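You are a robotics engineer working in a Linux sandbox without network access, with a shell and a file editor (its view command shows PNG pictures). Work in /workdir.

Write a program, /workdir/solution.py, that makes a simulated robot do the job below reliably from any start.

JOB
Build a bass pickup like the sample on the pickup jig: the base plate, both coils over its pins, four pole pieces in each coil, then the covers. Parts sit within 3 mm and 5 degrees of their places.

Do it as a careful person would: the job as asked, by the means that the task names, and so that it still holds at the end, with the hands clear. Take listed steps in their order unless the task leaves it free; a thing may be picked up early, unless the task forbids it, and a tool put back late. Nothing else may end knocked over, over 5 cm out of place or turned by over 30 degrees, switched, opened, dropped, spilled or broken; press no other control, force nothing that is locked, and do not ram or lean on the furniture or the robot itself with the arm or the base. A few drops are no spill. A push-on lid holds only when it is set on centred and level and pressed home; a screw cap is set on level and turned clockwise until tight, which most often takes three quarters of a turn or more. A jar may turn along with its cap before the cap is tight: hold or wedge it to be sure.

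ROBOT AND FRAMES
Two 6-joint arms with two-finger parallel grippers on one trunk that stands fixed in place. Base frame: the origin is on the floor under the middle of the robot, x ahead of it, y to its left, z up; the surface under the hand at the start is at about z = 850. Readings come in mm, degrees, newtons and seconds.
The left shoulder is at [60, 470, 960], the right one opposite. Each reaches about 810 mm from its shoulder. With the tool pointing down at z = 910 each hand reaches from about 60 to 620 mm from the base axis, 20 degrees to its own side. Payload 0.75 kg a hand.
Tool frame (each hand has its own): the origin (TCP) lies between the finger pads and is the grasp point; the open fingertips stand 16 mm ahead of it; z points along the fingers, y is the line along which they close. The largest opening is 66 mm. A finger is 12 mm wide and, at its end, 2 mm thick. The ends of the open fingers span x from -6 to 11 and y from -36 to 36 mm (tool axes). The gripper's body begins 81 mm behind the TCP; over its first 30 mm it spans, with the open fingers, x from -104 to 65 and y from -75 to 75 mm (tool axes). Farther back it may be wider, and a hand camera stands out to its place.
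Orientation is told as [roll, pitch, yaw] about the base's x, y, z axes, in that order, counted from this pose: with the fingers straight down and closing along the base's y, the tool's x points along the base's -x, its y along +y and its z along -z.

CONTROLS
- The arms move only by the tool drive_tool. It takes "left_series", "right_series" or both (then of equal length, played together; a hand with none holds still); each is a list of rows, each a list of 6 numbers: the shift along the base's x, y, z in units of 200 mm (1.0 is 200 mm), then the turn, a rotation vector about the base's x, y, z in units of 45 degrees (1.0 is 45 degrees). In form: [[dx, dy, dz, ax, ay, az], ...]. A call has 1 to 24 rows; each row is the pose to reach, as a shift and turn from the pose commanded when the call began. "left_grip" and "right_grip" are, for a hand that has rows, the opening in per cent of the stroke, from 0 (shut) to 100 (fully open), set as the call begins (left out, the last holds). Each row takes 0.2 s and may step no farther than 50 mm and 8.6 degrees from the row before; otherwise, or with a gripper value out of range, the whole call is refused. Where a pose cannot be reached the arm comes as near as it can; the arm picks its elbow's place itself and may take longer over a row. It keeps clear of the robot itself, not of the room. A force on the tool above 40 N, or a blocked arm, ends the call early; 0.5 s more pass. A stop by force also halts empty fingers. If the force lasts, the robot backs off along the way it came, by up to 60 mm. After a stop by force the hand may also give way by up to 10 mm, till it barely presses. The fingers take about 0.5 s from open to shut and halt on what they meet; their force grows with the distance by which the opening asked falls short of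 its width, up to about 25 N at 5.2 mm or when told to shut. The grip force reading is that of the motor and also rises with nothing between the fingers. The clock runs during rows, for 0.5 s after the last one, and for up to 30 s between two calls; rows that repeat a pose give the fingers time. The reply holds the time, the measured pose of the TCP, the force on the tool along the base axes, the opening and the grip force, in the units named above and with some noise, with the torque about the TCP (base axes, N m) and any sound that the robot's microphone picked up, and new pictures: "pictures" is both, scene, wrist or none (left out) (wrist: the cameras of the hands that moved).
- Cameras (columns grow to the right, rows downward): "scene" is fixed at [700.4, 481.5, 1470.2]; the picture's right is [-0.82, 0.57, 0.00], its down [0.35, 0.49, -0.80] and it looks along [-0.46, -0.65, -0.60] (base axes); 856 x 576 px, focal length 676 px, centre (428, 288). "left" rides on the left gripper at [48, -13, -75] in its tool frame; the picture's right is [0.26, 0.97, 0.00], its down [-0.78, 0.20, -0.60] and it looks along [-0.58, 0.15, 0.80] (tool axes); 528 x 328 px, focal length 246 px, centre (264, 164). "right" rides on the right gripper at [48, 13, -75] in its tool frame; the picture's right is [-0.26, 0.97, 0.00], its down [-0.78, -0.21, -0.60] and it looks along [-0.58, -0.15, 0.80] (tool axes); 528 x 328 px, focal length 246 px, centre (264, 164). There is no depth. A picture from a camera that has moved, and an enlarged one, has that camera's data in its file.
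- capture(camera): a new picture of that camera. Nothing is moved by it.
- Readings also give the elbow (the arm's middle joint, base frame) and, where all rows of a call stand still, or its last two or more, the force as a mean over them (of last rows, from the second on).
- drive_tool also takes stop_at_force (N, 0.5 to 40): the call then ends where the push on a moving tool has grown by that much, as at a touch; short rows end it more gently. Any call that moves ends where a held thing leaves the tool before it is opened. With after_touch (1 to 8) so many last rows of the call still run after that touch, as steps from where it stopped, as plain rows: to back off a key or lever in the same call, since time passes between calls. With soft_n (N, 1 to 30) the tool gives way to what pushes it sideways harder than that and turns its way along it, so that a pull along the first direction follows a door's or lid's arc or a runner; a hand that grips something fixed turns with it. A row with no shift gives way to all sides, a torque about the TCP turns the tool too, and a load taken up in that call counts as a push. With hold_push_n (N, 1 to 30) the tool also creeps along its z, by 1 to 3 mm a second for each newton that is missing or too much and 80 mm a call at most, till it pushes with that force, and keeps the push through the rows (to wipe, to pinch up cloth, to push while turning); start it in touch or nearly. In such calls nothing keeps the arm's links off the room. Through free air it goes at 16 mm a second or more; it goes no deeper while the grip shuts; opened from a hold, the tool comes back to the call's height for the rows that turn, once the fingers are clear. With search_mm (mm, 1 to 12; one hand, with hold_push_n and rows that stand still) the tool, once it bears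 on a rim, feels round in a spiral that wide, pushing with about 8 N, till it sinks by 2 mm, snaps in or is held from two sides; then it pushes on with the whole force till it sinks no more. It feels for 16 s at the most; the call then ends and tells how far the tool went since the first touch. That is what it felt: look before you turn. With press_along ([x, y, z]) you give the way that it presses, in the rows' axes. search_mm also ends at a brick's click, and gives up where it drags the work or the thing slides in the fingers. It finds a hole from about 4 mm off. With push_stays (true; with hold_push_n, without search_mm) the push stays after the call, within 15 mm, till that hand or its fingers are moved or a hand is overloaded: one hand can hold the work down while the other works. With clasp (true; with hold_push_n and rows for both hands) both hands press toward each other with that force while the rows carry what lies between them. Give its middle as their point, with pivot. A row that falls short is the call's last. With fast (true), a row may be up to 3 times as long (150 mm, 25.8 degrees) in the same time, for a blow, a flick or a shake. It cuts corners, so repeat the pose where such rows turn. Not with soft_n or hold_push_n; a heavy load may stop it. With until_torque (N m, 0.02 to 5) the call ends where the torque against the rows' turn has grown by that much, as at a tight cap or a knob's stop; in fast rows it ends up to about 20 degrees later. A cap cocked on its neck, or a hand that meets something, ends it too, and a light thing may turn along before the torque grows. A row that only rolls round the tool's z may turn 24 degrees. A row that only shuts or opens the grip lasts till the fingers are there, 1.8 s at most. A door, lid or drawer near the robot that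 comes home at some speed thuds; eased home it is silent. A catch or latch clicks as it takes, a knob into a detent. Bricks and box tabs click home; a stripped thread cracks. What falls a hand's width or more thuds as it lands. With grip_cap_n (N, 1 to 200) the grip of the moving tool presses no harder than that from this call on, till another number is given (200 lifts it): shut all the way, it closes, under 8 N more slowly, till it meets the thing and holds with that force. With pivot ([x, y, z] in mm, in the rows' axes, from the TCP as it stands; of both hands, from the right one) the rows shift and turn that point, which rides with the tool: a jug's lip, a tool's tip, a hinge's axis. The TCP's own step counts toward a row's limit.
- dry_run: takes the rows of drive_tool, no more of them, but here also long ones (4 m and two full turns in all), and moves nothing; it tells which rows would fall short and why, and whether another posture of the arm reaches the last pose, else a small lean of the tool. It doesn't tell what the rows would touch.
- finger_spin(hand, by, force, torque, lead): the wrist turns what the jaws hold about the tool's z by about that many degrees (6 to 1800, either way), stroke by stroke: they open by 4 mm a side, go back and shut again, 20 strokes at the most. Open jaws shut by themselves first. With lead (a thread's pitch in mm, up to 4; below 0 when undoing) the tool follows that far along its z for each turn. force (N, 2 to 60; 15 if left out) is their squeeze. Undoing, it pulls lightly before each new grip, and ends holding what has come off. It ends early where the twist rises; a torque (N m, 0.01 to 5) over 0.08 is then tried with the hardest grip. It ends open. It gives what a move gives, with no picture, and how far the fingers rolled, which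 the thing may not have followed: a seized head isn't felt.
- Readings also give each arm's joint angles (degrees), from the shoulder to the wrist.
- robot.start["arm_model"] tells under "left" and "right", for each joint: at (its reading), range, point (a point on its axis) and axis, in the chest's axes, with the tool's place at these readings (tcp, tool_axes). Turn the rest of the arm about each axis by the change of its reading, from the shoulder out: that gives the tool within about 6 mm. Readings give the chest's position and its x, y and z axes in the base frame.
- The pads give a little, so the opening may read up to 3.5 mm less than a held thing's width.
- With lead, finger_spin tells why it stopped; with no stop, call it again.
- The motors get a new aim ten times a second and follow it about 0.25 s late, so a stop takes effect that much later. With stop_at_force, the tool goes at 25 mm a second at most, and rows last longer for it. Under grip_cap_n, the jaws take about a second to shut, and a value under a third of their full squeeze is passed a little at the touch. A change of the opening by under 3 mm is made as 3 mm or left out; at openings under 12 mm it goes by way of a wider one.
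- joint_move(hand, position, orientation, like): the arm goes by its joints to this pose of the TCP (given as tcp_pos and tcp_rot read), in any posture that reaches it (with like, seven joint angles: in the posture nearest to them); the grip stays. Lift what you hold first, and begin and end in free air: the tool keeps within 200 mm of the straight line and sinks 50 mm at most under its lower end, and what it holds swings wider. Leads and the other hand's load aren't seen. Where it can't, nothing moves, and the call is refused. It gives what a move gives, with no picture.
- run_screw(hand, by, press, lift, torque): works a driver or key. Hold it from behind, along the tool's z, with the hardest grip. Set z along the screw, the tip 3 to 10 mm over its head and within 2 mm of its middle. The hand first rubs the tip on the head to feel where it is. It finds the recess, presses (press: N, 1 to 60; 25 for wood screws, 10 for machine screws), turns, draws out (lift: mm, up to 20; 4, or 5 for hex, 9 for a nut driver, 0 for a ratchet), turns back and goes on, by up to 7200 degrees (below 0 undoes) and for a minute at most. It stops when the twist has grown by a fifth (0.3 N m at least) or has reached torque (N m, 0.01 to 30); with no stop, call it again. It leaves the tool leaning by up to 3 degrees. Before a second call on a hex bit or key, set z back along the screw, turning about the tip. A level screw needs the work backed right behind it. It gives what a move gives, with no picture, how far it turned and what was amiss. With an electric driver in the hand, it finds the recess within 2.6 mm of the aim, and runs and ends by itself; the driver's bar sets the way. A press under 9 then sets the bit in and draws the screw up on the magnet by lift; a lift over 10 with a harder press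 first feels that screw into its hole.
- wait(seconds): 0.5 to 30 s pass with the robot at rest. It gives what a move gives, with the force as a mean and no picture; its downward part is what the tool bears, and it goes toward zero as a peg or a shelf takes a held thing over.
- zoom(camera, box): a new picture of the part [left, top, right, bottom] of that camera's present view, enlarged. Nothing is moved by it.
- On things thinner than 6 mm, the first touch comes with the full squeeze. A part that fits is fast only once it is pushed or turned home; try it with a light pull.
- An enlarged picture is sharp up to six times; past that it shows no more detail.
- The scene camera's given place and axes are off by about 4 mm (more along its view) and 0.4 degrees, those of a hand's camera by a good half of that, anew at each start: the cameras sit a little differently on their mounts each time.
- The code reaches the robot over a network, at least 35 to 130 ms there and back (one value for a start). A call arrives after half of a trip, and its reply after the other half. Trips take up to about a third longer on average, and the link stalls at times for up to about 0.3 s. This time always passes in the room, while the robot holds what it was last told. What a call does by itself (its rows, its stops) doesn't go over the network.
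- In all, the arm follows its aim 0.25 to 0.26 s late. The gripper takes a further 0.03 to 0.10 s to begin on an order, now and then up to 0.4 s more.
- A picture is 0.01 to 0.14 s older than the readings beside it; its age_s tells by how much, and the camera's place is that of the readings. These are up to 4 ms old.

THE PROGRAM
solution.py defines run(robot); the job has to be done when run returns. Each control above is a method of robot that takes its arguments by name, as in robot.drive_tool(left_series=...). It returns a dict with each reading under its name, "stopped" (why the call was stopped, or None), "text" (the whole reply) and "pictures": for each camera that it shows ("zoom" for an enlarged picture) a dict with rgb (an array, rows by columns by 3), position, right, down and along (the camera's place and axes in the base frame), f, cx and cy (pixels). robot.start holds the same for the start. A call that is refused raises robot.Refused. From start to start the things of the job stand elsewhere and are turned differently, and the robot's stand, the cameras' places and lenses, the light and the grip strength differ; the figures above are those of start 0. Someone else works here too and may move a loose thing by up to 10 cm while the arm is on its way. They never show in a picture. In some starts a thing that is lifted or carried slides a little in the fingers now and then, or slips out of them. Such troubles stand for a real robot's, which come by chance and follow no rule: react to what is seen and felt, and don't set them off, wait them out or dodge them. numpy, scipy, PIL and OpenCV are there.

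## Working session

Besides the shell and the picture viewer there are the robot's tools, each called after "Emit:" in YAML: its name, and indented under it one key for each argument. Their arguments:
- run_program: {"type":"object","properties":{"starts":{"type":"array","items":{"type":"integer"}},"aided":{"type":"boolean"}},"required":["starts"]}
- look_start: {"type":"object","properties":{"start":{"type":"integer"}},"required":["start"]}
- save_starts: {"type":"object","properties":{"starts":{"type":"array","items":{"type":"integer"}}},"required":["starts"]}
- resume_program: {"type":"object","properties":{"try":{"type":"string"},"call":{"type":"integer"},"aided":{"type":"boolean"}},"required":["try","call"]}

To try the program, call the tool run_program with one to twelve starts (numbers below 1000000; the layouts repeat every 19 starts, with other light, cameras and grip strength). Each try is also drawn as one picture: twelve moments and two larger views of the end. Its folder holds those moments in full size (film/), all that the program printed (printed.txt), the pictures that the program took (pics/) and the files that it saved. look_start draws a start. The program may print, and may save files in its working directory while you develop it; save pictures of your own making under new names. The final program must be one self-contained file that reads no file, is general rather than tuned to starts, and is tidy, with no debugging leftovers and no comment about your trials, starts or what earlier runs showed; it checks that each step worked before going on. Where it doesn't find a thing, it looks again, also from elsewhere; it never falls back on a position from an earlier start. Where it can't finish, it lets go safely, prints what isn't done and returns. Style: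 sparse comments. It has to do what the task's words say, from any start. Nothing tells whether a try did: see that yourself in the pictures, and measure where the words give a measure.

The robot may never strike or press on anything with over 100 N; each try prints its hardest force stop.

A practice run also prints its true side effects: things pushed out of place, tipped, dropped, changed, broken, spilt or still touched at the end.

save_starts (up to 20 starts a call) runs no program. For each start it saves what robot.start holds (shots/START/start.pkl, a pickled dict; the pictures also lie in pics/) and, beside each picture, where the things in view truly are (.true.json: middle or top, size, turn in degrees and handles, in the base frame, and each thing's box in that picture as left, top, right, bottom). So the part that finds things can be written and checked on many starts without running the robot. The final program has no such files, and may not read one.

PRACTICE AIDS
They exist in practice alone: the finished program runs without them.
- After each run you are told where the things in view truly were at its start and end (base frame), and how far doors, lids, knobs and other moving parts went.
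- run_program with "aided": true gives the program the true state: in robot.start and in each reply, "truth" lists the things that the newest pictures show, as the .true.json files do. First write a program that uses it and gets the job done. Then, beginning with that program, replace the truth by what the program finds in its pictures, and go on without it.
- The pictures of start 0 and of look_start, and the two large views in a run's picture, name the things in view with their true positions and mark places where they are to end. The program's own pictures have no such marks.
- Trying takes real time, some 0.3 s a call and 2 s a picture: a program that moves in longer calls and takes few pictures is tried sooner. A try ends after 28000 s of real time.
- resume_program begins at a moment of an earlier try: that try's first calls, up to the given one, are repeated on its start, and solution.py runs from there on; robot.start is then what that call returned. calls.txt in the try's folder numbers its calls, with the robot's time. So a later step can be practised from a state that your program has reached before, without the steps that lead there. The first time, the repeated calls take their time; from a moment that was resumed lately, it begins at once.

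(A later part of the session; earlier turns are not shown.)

```bash
cd /workdir/src; cat e_arm.py; cat z_dbg.py; cat ../w/build.sh
```

```text
# ---------------------------------------------------------------- arms
# The hand's frame has the tool's axes and its origin midway between the fingertips.

DOWN = np.diag([-1.0, 1.0, -1.0])
TIP = pose(p=(2.9, 0, 16.2))
UPPER_ARM, FOREARM, HAND = np.array([59.55, 0, 300]), 300.0, 199.7
REACH = 593.0
STROKE = 66.0
CARRY = TABLE + 62


def finger_section(width, back):
    """Inner and outer corners of the finger on the +y side, so far behind its tip."""
    xs, ys = (-5 - 0.341 * back, 5 + 0.194 * back), (width / 2 + 0.09 * back, width / 2 + 1.6 + 0.442 * back)
    return np.array([(x, y, -back) for x in xs for y in ys])


def finger_edges(width):
    rows = []
    for side in SIDES:
        (rear, _, front, outer), (rear_up, _, _, outer_up) = (finger_section(width, b) * [1, side, 1] for b in (0, 25))
        rows += [line(outer, outer_up, 20), line(front, rear, 10), line(rear, rear_up, 20)]
    return np.vstack(rows)


def hand_points(width):
    sections = [finger_section(width, back) for back in (0, 4, 9, 15, 24, 36, 50)]
    fingers = np.vstack(sections + [(s[:2] + s[2:]) / 2 for s in sections])
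    body = [(x, y, -97) for x in np.linspace(-107, 62, 7) for y in (0, 38, 75)]
    return np.vstack([np.vstack([fingers, body]) * [1, side, 1] for side in SIDES])


class Arm:
    def __init__(self, robot, world, side):
        self.robot, self.world, self.side = robot, world, side
        start = robot.start
        self.shoulder = np.add(start['chest position'], start['arm_model'][side]['point'][1])
        self.eye = inv(TIP) @ inv(self.tool_reading(start)) @ camera_of(start['pictures'][side])
        self.calibrated = False
        # Joint offsets, sag under weight, the hand's mounting, and what changes from place to place.
        self.errors = np.zeros(21)
        self.wander = spread(0.35, 0.35, 0.35, 0.15, 0.15, 0.15)
        cov = np.diag(np.square(np.r_[[1.8 * DEG] * 6, [0.6 * DEG] * 3, [0.7] * 3, [0.25 * DEG] * 3, [0] * 6]))
        cov[15:, 15:] = self.wander
        world.add(self, cov)
        # How far the command has to lead each joint, when it turns backward and forward.
        self.lead = np.array([[-0.16, -1.6, -0.9, -0.15, -0.22, -0.16], [0.15, -0.17, 0.0, 0.15, 0.2, 0.16]]) * DEG
        self.held, self.grasp = None, None
        self.q = self.joints(self.tool_reading(start))
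        self.width = start[side + '_grip_width']

    def tool_reading(self, reply):
        R = Rotation.from_euler('xyz', reply[self.side + '_tcp_rot'], degrees=True).as_matrix()
        return pose(R @ DOWN, reply[self.side + '_tcp_pos'])

    def chain(self, q):
        """The tool's pose, and a point and the direction of each joint's axis."""
        frames = list(itertools.accumulate(
            (turn(np.eye(3)[axis] * angle) for axis, angle in zip((2, 1, 1, 2, 1, 2), q)), np.matmul))
        elbow = self.shoulder + frames[1] @ UPPER_ARM
        wrist = elbow + frames[2][:, 2] * FOREARM
        axes = np.array([R[:, axis] for R, axis in zip(frames, (2, 1, 1, 2, 1, 2))])
        return pose(frames[5], wrist + frames[5][:, 2] * HAND), np.array([self.shoulder] * 2 + [elbow] + [wrist] * 3), axes

    def joints(self, tool):
        w = tool[:3, 3] - tool[:3, 2] * HAND - self.shoulder
        upper, span, bend = norm(UPPER_ARM), norm(w), np.arctan2(UPPER_ARM[0], UPPER_ARM[2])
        heading = np.arctan2(w[1], w[0])
        lift = np.arccos(np.clip((upper ** 2 + span ** 2 - FOREARM ** 2) / (2 * upper * span), -1, 1))
        shoulder = np.arctan2(norm(w[:2]), w[2]) - lift - bend
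        elbow = np.arccos(np.clip((span ** 2 - upper ** 2 - FOREARM ** 2) / (2 * upper * FOREARM), -1, 1)) + bend
        R = (turn(UP * heading) @ turn([0, shoulder + elbow, 0])).T @ tool[:3, :3]
        return np.array([heading, shoulder, elbow, np.arctan2(R[1, 2], R[0, 2]),
                         np.arccos(np.clip(R[2, 2], -1, 1)), np.arctan2(R[2, 1], -R[2, 0])])

    def loads(self, q):
        """Rough weight moments on shoulder, elbow and wrist, as a map from sag terms to joints."""
        tool, points, axes = self.chain(q)
        hand = (points[3] + tool[:3, 3]) / 2
        moments = np.zeros((6, 3))
        for k, (joint, centre) in enumerate(((1, (points[2] + points[3] + hand) / 3), (2, hand), (4, hand))):
            moments[joint, k] = np.cross(centre - points[joint], -UP) @ axes[joint] / (350 if k < 2 else 200)
        return moments

    def mounting(self):
        return TIP @ twist(self.errors[9:15] + self.errors[15:])

    @property
    def hand(self):
        return self.chain(self.q + self.errors[:6] + self.loads(self.q) @ self.errors[6:9])[0] @ self.mounting()

    def camera(self):
        loads = self.loads(self.q)
        tool, points, axes = self.chain(self.q + self.errors[:6] + loads @ self.errors[6:9])
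        hand, swings = tool @ self.mounting(), np.hstack([np.cross(points, axes), axes]).T
        return hand @ self.eye, np.hstack([swings, swings @ loads, adjoint(hand), adjoint(hand)])

    def nudge(self, step):
        self.errors += step

    def wrist(self, hand):
        return hand[:3, 3] - hand[:3, :3] @ (TIP[:3, 3] + UP * HAND) - self.shoulder

    def solve(self, hand):
        """The joint readings at which the hand truly has this pose."""
        q = self.joints(hand @ inv(self.mounting()))
        return q - self.errors[:6] - self.loads(q) @ self.errors[6:9]

    def reaches(self, hand):
        if not 200 < norm(self.wrist(hand)) < REACH:
            return False
        q = self.joints(hand @ inv(TIP)) / DEG
        return -95 < q[1] < 65 and q[2] < 165 and abs(q[3]) < 100 and 15 < q[4] < 120 and abs(q[5]) < 165

    def drawn_in(self, hand):
        w = self.wrist(hand)
        excess = norm(w[:2]) - np.sqrt(max((REACH + 2) ** 2 - w[2] ** 2, 0))
        return pose(p=np.r_[unit(w[:2]) * -max(excess, 0), 0]) @ hand

    def read(self, reply):
        q = self.joints(self.tool_reading(reply))
        change = untwist(inv(self.chain(self.q)[0]) @ self.chain(q)[0])
        kept = 0.985 * np.exp(-norm(change[:3]) / 150 - norm(change[3:]))
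        self.q, self.width = q, reply[self.side + '_grip_width']
        states, P = self.slot[15:], self.world.P
        self.errors[15:] *= kept
        P[states] *= kept
        P[:, states] *= kept
        P[np.ix_(states, states)] += (1 - kept ** 2) * self.wander
        return reply

    def move(self, hand):
        """One move, with each joint led by as much as its friction holds it back."""
        before, goal = self.q, self.solve(hand)
        way = np.clip((goal - before) / (0.05 * DEG), -1, 1)
        command = goal + self.lead.mean(0) + way * (self.lead[1] - self.lead[0]) / 2
        tool = self.chain(command)[0]
        like = np.insert(command / DEG * ([-1, 1, 1, -1, 1, -1] if self.side == 'left' else 1), 2, 0)
        try:
            reply = self.robot.joint_move(
                hand=self.side, position=tool[:3, 3].tolist(), like=like.tolist(),
                orientation=Rotation.from_matrix(tool[:3, :3] @ DOWN).as_euler('xyz', degrees=True).tolist())
        except self.robot.Refused as refusal:
            raise Mishap(f'the {self.side} arm cannot go there: {refusal}') from None
        self.read(reply)
        if np.abs(self.q - goal)[:3].max() < 0.5 * DEG:
            for j in np.flatnonzero((np.abs(self.q - before) > 0.3 * DEG) & (np.abs(goal - before) < 12 * DEG)):
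                if (self.q[j] - before[j]) * way[j] > 0:
                    self.lead[int(way[j] > 0), j] += (0.4 if j < 3 else 0.15) * (
                        command[j] - self.q[j] - self.lead[int(way[j] > 0), j])
        return reply

    def settle(self, hand, within=0.5, tries=3):
        for _ in range(tries):
            self.move(hand)
            miss = self.hand[:3, 3] - hand[:3, 3]
            if norm(miss[:2]) < within and abs(miss[2]) < 2.5 * within:
                break

    def rise(self, dz):
        """Straight up; the first move only takes up the play in the joints."""
        hand = self.hand
        self.move(raised(hand, 0.6))
        for height in ([12.0] if dz > 20 else []) + [dz]:
            self.move(self.drawn_in(raised(hand, height)))

    def lowest(self, hand):
        points = hand_points(self.width)
        if self.held:
            points = np.vstack([points, apply(inv(self.grasp), self.held.shape.corners)])
        return apply(hand, points)[:, 2].min()

    def travel(self, hand):
        """Up to a safe height, across to above the pose, and down to it."""
        if norm(hand[:2, 3] - self.hand[:2, 3]) > 15 or norm(untwist(inv(hand) @ self.hand)[3:]) > 12 * DEG:
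            if self.lowest(self.hand) < CARRY - 8:
                self.move(self.drawn_in(raised(self.hand, CARRY - self.lowest(self.hand))))
            above = self.drawn_in(raised(hand, max(0, CARRY - self.lowest(hand))))
            self.cross(above, min(self.lowest(above), self.lowest(self.hand)) - 6)
        self.move(self.drawn_in(hand))

    def cross(self, hand, floor, depth=0):
        halfway = self.chain((self.joints(self.hand @ inv(TIP)) + self.joints(hand @ inv(TIP))) / 2)[0] @ TIP
        if self.lowest(halfway) < floor and depth < 2:
            self.cross(self.drawn_in(raised(halfway, floor + 8 - self.lowest(halfway))), floor, depth + 1)
            self.cross(hand, floor, depth + 1)
        else:
            self.move(hand)

    def park(self, ahead=190.0, outward=0.0):
        hand = pose(DOWN, self.shoulder + [ahead, outward * np.sign(self.shoulder[1]), 110])
        if norm(hand[:3, 3] - self.hand[:3, 3]) > 40:
            self.travel(hand)

    def grip(self, width):
        orders = {self.side + '_series': [[0.0] * 6], self.side + '_grip': float(np.clip(100 * width / STROKE, 0, 100))}
        self.read(self.robot.drive_tool(**orders))
        return self.width

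    def look(self, points=None, margin=0.0):
        """A picture from the hand's camera, enlarged to the given points with a margin in mm."""
        self.read(self.robot.wait(seconds=0.5))
        shot = self.robot.start['pictures'][self.side]
        whole = Picture.of(shot, self)
        zoom = 1.0
        if points is not None:
            X = apply(inv(self.camera()[0]), points)
            uv, pad = whole.pixels(X), margin * whole.f / np.median(X[:, 2])
            low, high = np.maximum(uv.min(0) - pad, 0), np.minimum(uv.max(0) + pad, whole.size)
            zoom = min(5.0, *(whole.size / np.maximum(high - low, 1)))
        if zoom < 1.25:
            picture = Picture.of(self.robot.capture(camera=self.side)['pictures'][self.side], self)
        else:
            size = whole.size / zoom
            corner = np.clip((low + high - size) / 2, 0, whole.size - size)
            box = [int(v) for v in (*corner, *(corner + size))]
            picture = Picture.of(self.robot.zoom(camera=self.side, box=box)['pictures']['zoom'], self)
        if self.calibrated:
            picture.mask = self.finger_mask(picture)
        return picture

    def finger_mask(self, picture):
        mask = np.zeros(picture.mask.shape, np.uint8)
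        wedge = np.vstack([finger_section(self.width, back) for back in (0, 62)])
        root = np.array(list(itertools.product((-26, 17), (self.width / 2 + 6, self.width / 2 + 36), (-40, -66))))
        for side, solid in itertools.product(SIDES, (wedge, root)):
            uv = picture.pixels(apply(inv(self.eye), solid * [1, side, 1]))
            cv2.fillConvexPoly(mask, cv2.convexHull(np.int32(np.clip(uv, -2e4, 2e4).round())), 1)
        return cv2.dilate(mask, np.ones((2 * int(2 + picture.f / 300) + 1,) * 2, np.uint8)) > 0

    def find_fingers(self):
        """Measures where the camera sits on the hand, from the outline of the open fingers."""
        edges = finger_edges(self.grip(STROKE))
        picture = self.look(apply(self.hand, edges[:, :3]), 4)
        fit = locate(picture, inv(self.eye), spread(2.5, 2.5, 2.5, 0.25, 0.25, 0.25), lambda M: edges, 0.6)
        if fit.quality > 0.45:
            self.eye, self.calibrated = inv(fit.M), True
        return self.calibrated


# ======== development logging (not part of the final program)
import pickle, time, traceback
np.set_printoptions(precision=2, suppress=True, linewidth=220)
_plain_run = run
_S = dict(n=0, t=0.0, log=[], lines=[], pic=None, truth=None)
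def P(*a):
    _S['lines'].append('[%d %.0fs] ' % (_S['n'], _S['t']) + ' '.join(str(x) for x in a))
class _Spy:
    def __init__(s, robot):
        s._r = robot; s.start = robot.start; s.Refused = robot.Refused
        _S['log'].append(('start', {}, s._strip(robot.start)))
    def _strip(s, r):
        d = {k: v for k, v in r.items() if k not in ('pictures', 'text')}
        d['cams'] = {k: {a: b for a, b in v.items() if a != 'rgb'} for k, v in (r.get('pictures') or {}).items()}
        return d
    def __getattr__(s, name):
        def call(**kw):
            try: r = getattr(s._r, name)(**kw)
            except s.Refused as e:
                _S['log'].append((name, kw, dict(refused=str(e)))); P('REFUSED', name, kw, e); raise
            _S['n'] += 1; _S['t'] = r.get('t', _S['t']) or _S['t']
            _S['log'].append((name, kw, s._strip(r)))
            if r.get('stopped'): P('STOPPED', name, r['stopped'])
            for l in r.get('text', '').split('\n'):
                if 'sound' in l.lower() or 'heard' in l.lower(): P('SOUND', l)
            if r.get('truth'): _S['truth'] = r['truth']
            return r
        return call
def _wrap(cls, name, before=None, after=None):
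    f = getattr(cls, name) if isinstance(cls, type) else cls[name]
    def g(*a, **k):
        if before: before(*a, **k)
        r = f(*a, **k)
        if after: after(r, *a, **k)
        return r
    if isinstance(cls, type): setattr(cls, name, g)
    else: cls[name] = g
def _fmt(T): return '%s yaw %.1f tilt %.1f' % (T[:3, 3].round(1), yaw_of(T) / DEG, np.arccos(min(1, abs(T[2, 2]))) / DEG)
def _flush():
    if _S['pic'] is not None and _S.get('draw', True): cv2.imwrite('v%04d.jpg' % _S['pic'][0], _S['pic'][1], [1, 88])
    _S['pic'] = None
def _newpic(p, *a, **k):
    _flush(); im = p.rgb[:, :, ::-1].copy(); k = 2 if im.shape[1] < 1000 else 1
    edge = cv2.morphologyEx(p.mask.astype(np.uint8), cv2.MORPH_GRADIENT, np.ones((2, 2), np.uint8)) > 0; im[edge] = (255, 128, 0)
    _S['pic'] = [_S['n'], cv2.resize(im, None, fx=k, fy=k, interpolation=cv2.INTER_CUBIC), p, k]
def _overlay(fit, picture, prior, S, outline, step):
    _S['fit'] = fit
    if _S['pic'] is None or picture.f != _S['pic'][2].f or fit.H is None: return
    n, im, p, k = _S['pic']
    if k == 1 and fit.quality < 0.3: return
    _, uv, _ = p.project(fit.M, outline(fit.M))
    for u in uv[picture.shows(uv)]:
        cv2.circle(im, tuple(int(v) for v in ((u + .5) * k - .5) * 16), 20, (0, 255, 0) if fit.quality > 0.3 else (0, 0, 255), -1, cv2.LINE_AA, 4)
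_wrap(Arm, 'look', after=_newpic); _wrap(Scene, 'panorama', after=_newpic); _wrap(globals(), 'locate', after=_overlay)
def _matched(fit, w, picture, thing, slack=0.0):
    if fit.seen:
        c, M, J = w.predict(picture.source, thing); x = untwist(inv(M) @ fit.M)
        P('   match', thing.kind + ('+' if np.any(slack) else ''), 'q %.2f n %d chi %.0f' % (fit.quality, fit.seen, fit.surprise), x[:3].round(1), (x[3:] / DEG).round(1))
_wrap(World, 'match', after=_matched)
_wrap(Arm, 'find_fingers', after=lambda r, a: P('fingers', a.side, r, 'q %.2f' % _S['fit'].quality, a.eye[:3, 3]))
_wrap(Arm, 'move', after=lambda r, a, h: P('      move', a.side[0], h[:3, 3].round(1), 'miss', (a.hand - h)[:3, 3].round(1), 'F', r[a.side + '_force'], 'w', a.width))
_wrap(Arm, 'grip', after=lambda r, a, w: P('    grip', a.side[0], w, '->', r))
def _errs(a): e = a.errors; return '%s off %s sag %s mount %s %s' % (a.side, e[:6] / DEG, e[6:9] / DEG, e[9:12], e[12:15] / DEG)
_wrap(Job, 'calibrate', after=lambda r, j, a, l: P('calibrated', _errs(a)))
_wrap(Job, 'survey', after=lambda r, j, *a, **k: [P('known', t.kind, _fmt(t.T), '%.2f' % getattr(t, 'merit', 0)) for t in j.world.things if not t.placed])
_wrap(Job, 'route', after=lambda r, j, t, g: P('ROUTE', t.kind, _fmt(t.T), 'cost %.1f' % r[0], r[2].side, 'goal' if r[3] is g else 'spot', r[3].T[:3, 3].round(0)))
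_wrap(Job, 'pick', after=lambda r, j, a, t, g: P('picked', _fmt(a.grasp)))
_wrap(Job, 'in_hand', before=lambda j, a, p: _S.update(g=a.grasp), after=lambda r, j, a, p: P('   in hand q %.2f' % _S['fit'].quality, _fmt(a.grasp), 'change', (a.grasp - _S['g'])[:3, 3].round(1)))
_wrap(Job, 'place', after=lambda t, j, a, g: P('PLACED' if t.placed else 'SET DOWN', t.kind, np.round(g.miss(t.T), 2)))
_wrap(Job, '__init__', after=lambda r, j, *a: _S.update(job=j))
_wrap(Mishap, '__init__', before=lambda m, *a: P('MISHAP', *a))
def run(robot):
    t0 = time.process_time()
    try: _plain_run(_Spy(robot))
    except Exception: P(traceback.format_exc()); print(traceback.format_exc()[-600:])
    for a in _S['job'].arms: P('end', _errs(a))
    P('cpu %.0f' % (time.process_time() - t0)); _flush()
    open('trace.txt', 'w').write('\n'.join(_S['lines']) + '\n'); pickle.dump(_S['log'], open('log.pkl', 'wb'))
#!/bin/sh
cd /workdir/src
if [ "$1" = final ]; then cat [a-y]_*.py > ../solution.py; else cat [a-z]_*.py > ../solution.py; fi
python3 -c "import ast;ast.parse(open('/workdir/solution.py').read())" && wc -l ../solution.py
```

```bash
cd /workdir/src; cat f_job.py
```

```text
# ---------------------------------------------------------------- grasps

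# Width between the pads, and where the fingertips go in the thing's frame.
GRIPS = {'plate': (34.0, [(24, -17, 0.2), (34, -17, 0.2)]), 'coil': (24.0, [(0, 0, 5.0)]),
         'cover': (30.0, [(0, 0, 6.5)]), 'pole': (8.0, [(0, 0, 11.5)])}
# How far a part goes over or into what takes it.
ENTRY = {'plate': 9.0, 'coil': 6.0, 'cover': 14.0, 'pole': 14.0}
HALF_TURN = [np.eye(4), flat(0, 0, 0, np.pi)]
ALL_ROUND = [flat(0, 0, 0, yaw) for yaw in np.arange(0, 2 * np.pi, np.pi / 12)]
UPSIDE_DOWN = pose(turn([np.pi, 0, 0]), 19 * UP)
SLIDE = spread(2.5, 0.1, 2.5, 0.3, 6, 0.3)


def grasps(kind, lying=False):
    """Poses of the hand in the thing's frame, each with its cost."""
    for (rank, point), lean in itertools.product(
            enumerate(GRIPS[kind][1]), (-48, -42, 42, 48) if lying else (0, -6, 6, -12, 12, -18, 18, -24, 24, -30, 30)):
        R = turn([0, lean * DEG, 0]) @ DOWN
        lift = 5 * abs(np.sin(lean * DEG)) if kind == 'plate' else 0.0
        for flip in HALF_TURN[:1 + (kind == 'plate')]:
            yield pose(p=np.add(point, UP * lift)) @ flip @ pose(R), abs(lean) / 6 + 0.7 * rank


def twins(kind, T):
    """The poses that are the same as T for a thing of this kind."""
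    if kind != 'pole':
        return [T @ S for S in HALF_TURN]
    ends = [T, T @ UPSIDE_DOWN]
    if abs(T[2, 2]) < 0.7:
        level = unit(np.cross(UP, T[:3, 2]))
        return [pose(np.stack([np.cross(s * level, E[:3, 2]), s * level, E[:3, 2]], 1), E[:3, 3]) for E in ends for s in SIDES]
    return [ends[int(T[2, 2] < 0)] @ S for S in ALL_ROUND]


class Goal:
    """Where a part has to go: on a parent thing, or on a free spot of the table."""

    def __init__(self, kind, local, parent=None):
        self.kind, self.local, self.parent = kind, local, parent

    @property
    def T(self):
        return self.local if self.parent is None else self.parent.T @ self.local

    def options(self):
        return [self.T @ S for S in (ALL_ROUND if self.kind == 'pole' and self.parent is None else HALF_TURN)]

    def miss(self, T):
        """Sideways and upward offset in mm and the angle in degrees of a pose from the goal."""
        x = min((untwist(inv(self.T @ S) @ T) for S in HALF_TURN), key=lambda x: norm(x[3:]))
        angle = np.arccos(np.clip(T[:3, 2] @ self.T[:3, 2], -1, 1)) if self.kind == 'pole' else norm(x[3:])
        return norm(x[:2]), x[2], angle / DEG


class Job:
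    def __init__(self, robot):
        self.robot, self.world = robot, World()
        self.scene = Scene(robot, self.world)
        self.arms = [Arm(robot, self.world, side) for side in ('right', 'left')]
        self.false_spots = []
        self.table = None

    # ------------------------------------------------------------ planning

    def strain(self, arm, hand, width, ignore):
        """The cost of having the hand at a pose; infinite if it cannot be there."""
        if not (arm.reaches(hand) and arm.reaches(raised(hand, 30))):
            return np.inf
        points = apply(hand, hand_points(width))
        gap = self.world.clearance(points, ignore)
        if gap < 0.5 or points[:, 2].min() < TABLE - 0.5 or points[-21:, 2].min() < TABLE + 8:
            return np.inf
        return 12 / (gap + 0.5) + 0.1 * abs(arm.joints(hand)[5]) + 3 * abs(hand[2, 1]) + max(0, norm(arm.wrist(hand)) - 570) / 15

    def best_stance(self, arm, options, grasp, width, ignore):
        return min((self.strain(arm, T @ grasp, width, ignore), k) for k, T in enumerate(options))

    def carriers(self, thing, goal):
        """What the fingers may come close to because the part rests on it."""
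        under = [t for t in self.world.things if thing.kind == 'plate' and t.kind == 'rest']
        return [thing] + under + ([goal.parent] if thing.kind == 'pole' and goal else [])

    def plan(self, arm, thing, goal):
        """The cheapest grasp with which this arm can take the thing to the goal."""
        width, best = GRIPS[thing.kind][0], (np.inf, None, None, None)
        sources, targets = twins(thing.kind, thing.T), goal.options()
        for grasp, cost in sorted(grasps(thing.kind, abs(thing.T[2, 2]) < 0.7), key=lambda g: g[1]):
            if cost > best[0]:
                break
            cost += self.best_stance(arm, targets, grasp, width + 5, self.carriers(thing, goal))[0]
            for play, penalty in ((12, 0), (6, 1.5)) if cost < best[0] else ():
                strain, k = self.best_stance(arm, sources, grasp, width + play, self.carriers(thing, None))
                if cost + strain + penalty < best[0]:
                    best = cost + strain + penalty, grasp, sources[k], width + play
        return best

    def free_spots(self, thing, arms):
        """Places on the table with room for the thing, best first for the given arms."""
        frame, low, high = self.table
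        room = norm(thing.shape.size[:2]) / 2 + 12
        grid = apply(frame, ground_grid((low[0] + room, high[0] - room, low[1] + room, high[1] - room), 2, 8).reshape(-1, 3))
        gap = np.min([t.distance(grid) for t in self.world.things if t is not thing], axis=0)
        cost = 150 / np.maximum(gap - room + 8, 1) + norm(grid - frame[:3, 3], axis=1) / 60
        for arm in arms:
            cost += np.maximum(0, norm((grid - arm.shoulder)[:, :2], axis=1) - 540) / 10
        for spot in self.false_spots:
            cost[norm((grid - spot)[:, :2], axis=1) < 20] = np.inf
        return [Goal(thing.kind, flat(*grid[k, :2], TABLE, yaw_of(frame)))
                for k in np.argsort(cost) if gap[k] > room and np.isfinite(cost[k])]

    def route(self, thing, goal):
        """The arm and goal of the next move: straight to the goal, or to where the other arm gets at it."""
        routes = [(self.plan(arm, thing, goal)[0], k, arm, goal) for k, arm in enumerate(self.arms)]
        if min(routes)[0] > 5.5:
            lying = abs(thing.T[2, 2]) < 0.7
            pairs = itertools.product(self.arms, repeat=2) if lying else itertools.permutations(self.arms)
            for first, second in pairs:
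                for spot in self.free_spots(thing, (first, second))[:1]:
                    cost = 1 + self.plan(first, thing, spot)[0]
                    if np.isfinite(cost):
                        where, thing.T = thing.T, spot.T
                        cost += self.plan(second, thing, goal)[0]
                        thing.T = where
                    routes.append((cost, len(routes), first, spot))
        return min(routes)

    # ------------------------------------------------------------ looking

    def survey(self, kinds, area=BENCH):
        for arm in self.arms:
            arm.park()
        picture = self.scene.panorama(area)
        for kind in kinds:
            detect(self.world, picture, kind, area, least=0.33 if kind in ('pole', 'sample') else 0.42, avoid=self.false_spots)
        return picture

    def viewpoint(self, arm, point, yaw, distance):
        """A pose of the hand whose camera has the point above the fingertips in its picture."""
        outward = unit(np.r_[(point - arm.shoulder)[:2], 0])
        for lean in range(0, 50, 5):
            R = turn(np.cross(outward, UP) * lean * DEG + 1e-9) @ turn(UP * yaw) @ DOWN
            hand = pose(R, point - R @ (arm.eye[:3, 3] + distance * unit([-0.36, -0.1 * np.sign(arm.eye[1, 3]), 1])))
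            if arm.reaches(hand):
                return hand
        return None

    def landmarks(self, picture, skip=()):
        """Learns from the larger things in the picture; tells which were seen."""
        order = [t for kind in COUNTS for t in self.world.of_kind(kind) if kind not in ('pole', 'sample')]
        return [t for t in order if t not in skip and norm(t.T[:3, 3] - picture.source.hand[:3, 3]) < 190
                and self.world.see(picture, t)]

    def calibrate(self, arm, landmark):
        toward = np.arctan2(*(landmark.T[:2, 3] - arm.shoulder[:2])[::-1])
        seen = 0
        for turned, distance, shift in ((0, 190, 0), (-80, 175, 30), (80, 175, -30), (20, 215, 50), (-30, 180, -50)):
            hand = self.viewpoint(arm, apply(landmark.T, [shift, 0, 12]), toward + turned * DEG, distance)
            if hand is not None and seen < 3:
                arm.travel(raised(hand, max(0, TABLE + 85 - arm.lowest(hand))))
                if arm.calibrated or arm.find_fingers():
                    picture = arm.look()
                    if self.world.see(picture, landmark, spread(3, 3, 0, 0, 0, 1)):
                        self.landmarks(picture, [landmark])
                        seen += 1
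        if not seen:
            raise Mishap(f'the {arm.side} camera does not find the {landmark.kind}')

    def inspect(self, arm, thing, slack, margin):
        points = apply(thing.T, thing.shape.corners)
        return self.world.see(arm.look(points, margin), thing, slack)

    def in_hand(self, arm, picture):
        """Measures how the thing sits in the fingers, and masks it in the picture."""
        thing = arm.held
        frame = adjoint(arm.grasp)
        tight = spread(0.4, 0.25, 0.4, 0.5, 1.0, 0.5)
        M = inv(arm.eye) @ inv(arm.grasp)
        fits = [locate(picture, M, frame @ S @ frame.T, lambda at: self.world.outline(thing, None, at), 0.5)
                for S in (tight, tight + SLIDE)]
        fit = fits[int(fits[1].quality > fits[0].quality + 0.04)]
        if fit.quality < 0.2:
            raise Mishap(f'the {thing.kind} is not to be seen in the fingers')
        arm.grasp = inv(arm.eye @ fit.M)
        if thing.kind == 'pole':
            arm.grasp = flat(0, 0, 0, np.pi / 2 - np.arctan2(arm.grasp[1, 1], arm.grasp[0, 1])) @ arm.grasp
        mask = picture.mask.astype(np.uint8)
        for low, high in zip(thing.shape.low, thing.shape.high):
            box = np.array(list(itertools.product(*zip(low - 0.4, high + 0.4))))
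            cv2.fillConvexPoly(mask, cv2.convexHull(np.int32(picture.pixels(apply(fit.M, box)).round())), 1)
        return Picture(picture.rgb, picture.f, picture.centre, arm, mask > 0)

    # ------------------------------------------------------------ handling

    def check_hold(self, arm):
        if abs(arm.width - GRIPS[arm.held.kind][0] + 1) > 3:
            kind, arm.held = arm.held.kind, None
            raise Mishap(f'the {kind} is not in the fingers')

    def pick(self, arm, thing, goal):
        _, grasp, source, opening = self.plan(arm, thing, goal)
        local = inv(thing.T) @ source
        depth = apply(source, thing.shape.corners)[:, 2].max() - (source @ grasp)[2, 3]
        slack = spread(6, 6, 0, 0, 0, 8)
        for height, margin in ((36, 22), (9, 7)):
            arm.travel(raised(thing.T @ local @ grasp, depth + height))
            if abs(arm.width - opening) > 2:
                arm.grip(opening)
            if not self.inspect(arm, thing, slack, margin):
                self.world.remove(thing)
                raise Mishap(f'the {thing.kind} is not where it was')
        arm.settle(raised(thing.T @ local @ grasp, depth + 2), 0.8, 2)
        arm.settle(thing.T @ local @ grasp, 0.7, 2)
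        arm.grip(0)
        arm.held, arm.grasp = thing, inv(thing.T @ local) @ arm.hand
        arm.grasp[1, 3] = grasp[1, 3]
        self.world.remove(thing)
        self.check_hold(arm)
        arm.rise(26)
        self.check_hold(arm)

    def aim(self, arm, goal):
        width = GRIPS[goal.kind][0] + 5
        strain, k = self.best_stance(arm, goal.options(), arm.grasp, width, self.carriers(arm.held, goal))
        if not np.isfinite(strain):
            raise Mishap(f'the {goal.kind} cannot be set down the way it is held')
        return inv(goal.T) @ goal.options()[k]

    def sight(self, arm, goal):
        """One picture of the held part and of what it goes on."""
        self.check_hold(arm)
        thing = arm.held
        points = np.vstack([apply(arm.hand @ inv(arm.grasp), thing.shape.corners)]
                           + ([apply(goal.parent.T, goal.parent.shape.corners)] if goal.parent else []))
        picture = self.in_hand(arm, arm.look(points if goal.parent or thing.kind == 'pole' else None, 6))
        return self.landmarks(picture)

    def place(self, arm, goal):
        thing, local = arm.held, self.aim(arm, goal)
        entry = ENTRY[goal.kind] if goal.parent else 0.0

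        def hand_at(height):
            return raised(goal.T @ local @ arm.grasp, height)

        arm.travel(hand_at(entry + 16))
        self.sight(arm, goal)
        seat = max(0.0, entry - arm.grasp[2, 3] + 1.5) if goal.kind == 'pole' else 0.0
        for _ in range(4):
            arm.move(hand_at(entry + 7))
            arm.settle(hand_at(entry + 3.5), 0.5, 2)
            if goal.parent:
                self.sight(arm, goal)
                if norm((hand_at(0) - arm.hand)[:2, 3]) > 0.45:
                    arm.settle(hand_at(entry + 2), 0.4, 4)
                arm.move(hand_at(max(seat, entry - 3)))
            arm.move(hand_at(seat - 1.5))
            self.check_hold(arm)
            if arm.hand[2, 3] - hand_at(seat)[2, 3] < 2.5:
                break
            arm.rise(hand_at(entry + 10)[2, 3] - arm.hand[2, 3])
            self.sight(arm, goal)
        else:
            raise Mishap(f'the {goal.kind} does not go home')
        arm.move(raised(arm.hand, -0.3))
        arm.grip(GRIPS[goal.kind][0] + 7)
        arm.held, thing.T = None, goal.T @ local
        self.world.add(thing, RESTING + (spread(0.4, 0.4, 0, 0, 0, 0.4) if goal.parent else spread(1, 1, 0, 0, 0, 2)))
        arm.rise(24)
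        if not self.inspect(arm, thing, spread(1, 1, 3, 3, 3, 1), 8):
            self.world.remove(thing)
            raise Mishap(f'the {goal.kind} is not where it was put')
        aside, above, angle = goal.miss(thing.T)
        thing.placed = goal.parent is not None and aside < 1.8 and abs(above) < 1.8 and angle < 3.5
        return thing

    def fill(self, goal):
        for _ in range(8):
            try:
                loose = [t for t in self.world.of_kind(goal.kind) if not t.placed]
                if not loose:
                    self.survey([goal.kind])
                    continue
                thing = min(loose, key=lambda t: norm(t.T[:3, 3] - goal.T[:3, 3]))
                cost, _, arm, stop = self.route(thing, goal)
                if not np.isfinite(cost):
                    raise Mishap(f'the {goal.kind} is out of reach')
                for other in self.arms:
                    if other is not arm:
                        other.park()
                self.pick(arm, thing, stop)
                if self.place(arm, stop).placed:
                    return thing
            except Mishap as mishap:
                print('Trying again:', mishap)
                for arm in self.arms:
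                    if arm.held:
                        raise
        raise Mishap(f'gave up on a {goal.kind}')

    def build(self):
        world = self.world
        self.survey(COUNTS)
        jig, = world.of_kind('jig')
        frame = flat(*jig.T[:2, 3], TABLE, yaw_of(jig.T))
        corners = np.vstack([apply(inv(frame) @ t.T, t.shape.corners) for t in world.things])
        self.table = frame, corners.min(0) - 8, corners.max(0) + 8
        right, left = self.arms
        self.calibrate(left, (world.of_kind('plate') + world.of_kind('holder'))[0])
        left.park()
        self.calibrate(right, jig)
        plate = self.fill(Goal('plate', flat(0, 0, 20), jig))
        coils = [self.fill(Goal('coil', flat(30 * s, -17 * s, 3), plate)) for s in SIDES]
        for coil, x in itertools.product(coils, BORES):
            self.fill(Goal('pole', flat(x, 0, 0), coil))
        for coil in coils:
            self.fill(Goal('cover', np.eye(4), coil))
        for arm in self.arms:
            arm.park()


def run(robot):
    try:
        Job(robot).build()
    except Mishap as mishap:
        print('Not finished:', mishap)
```

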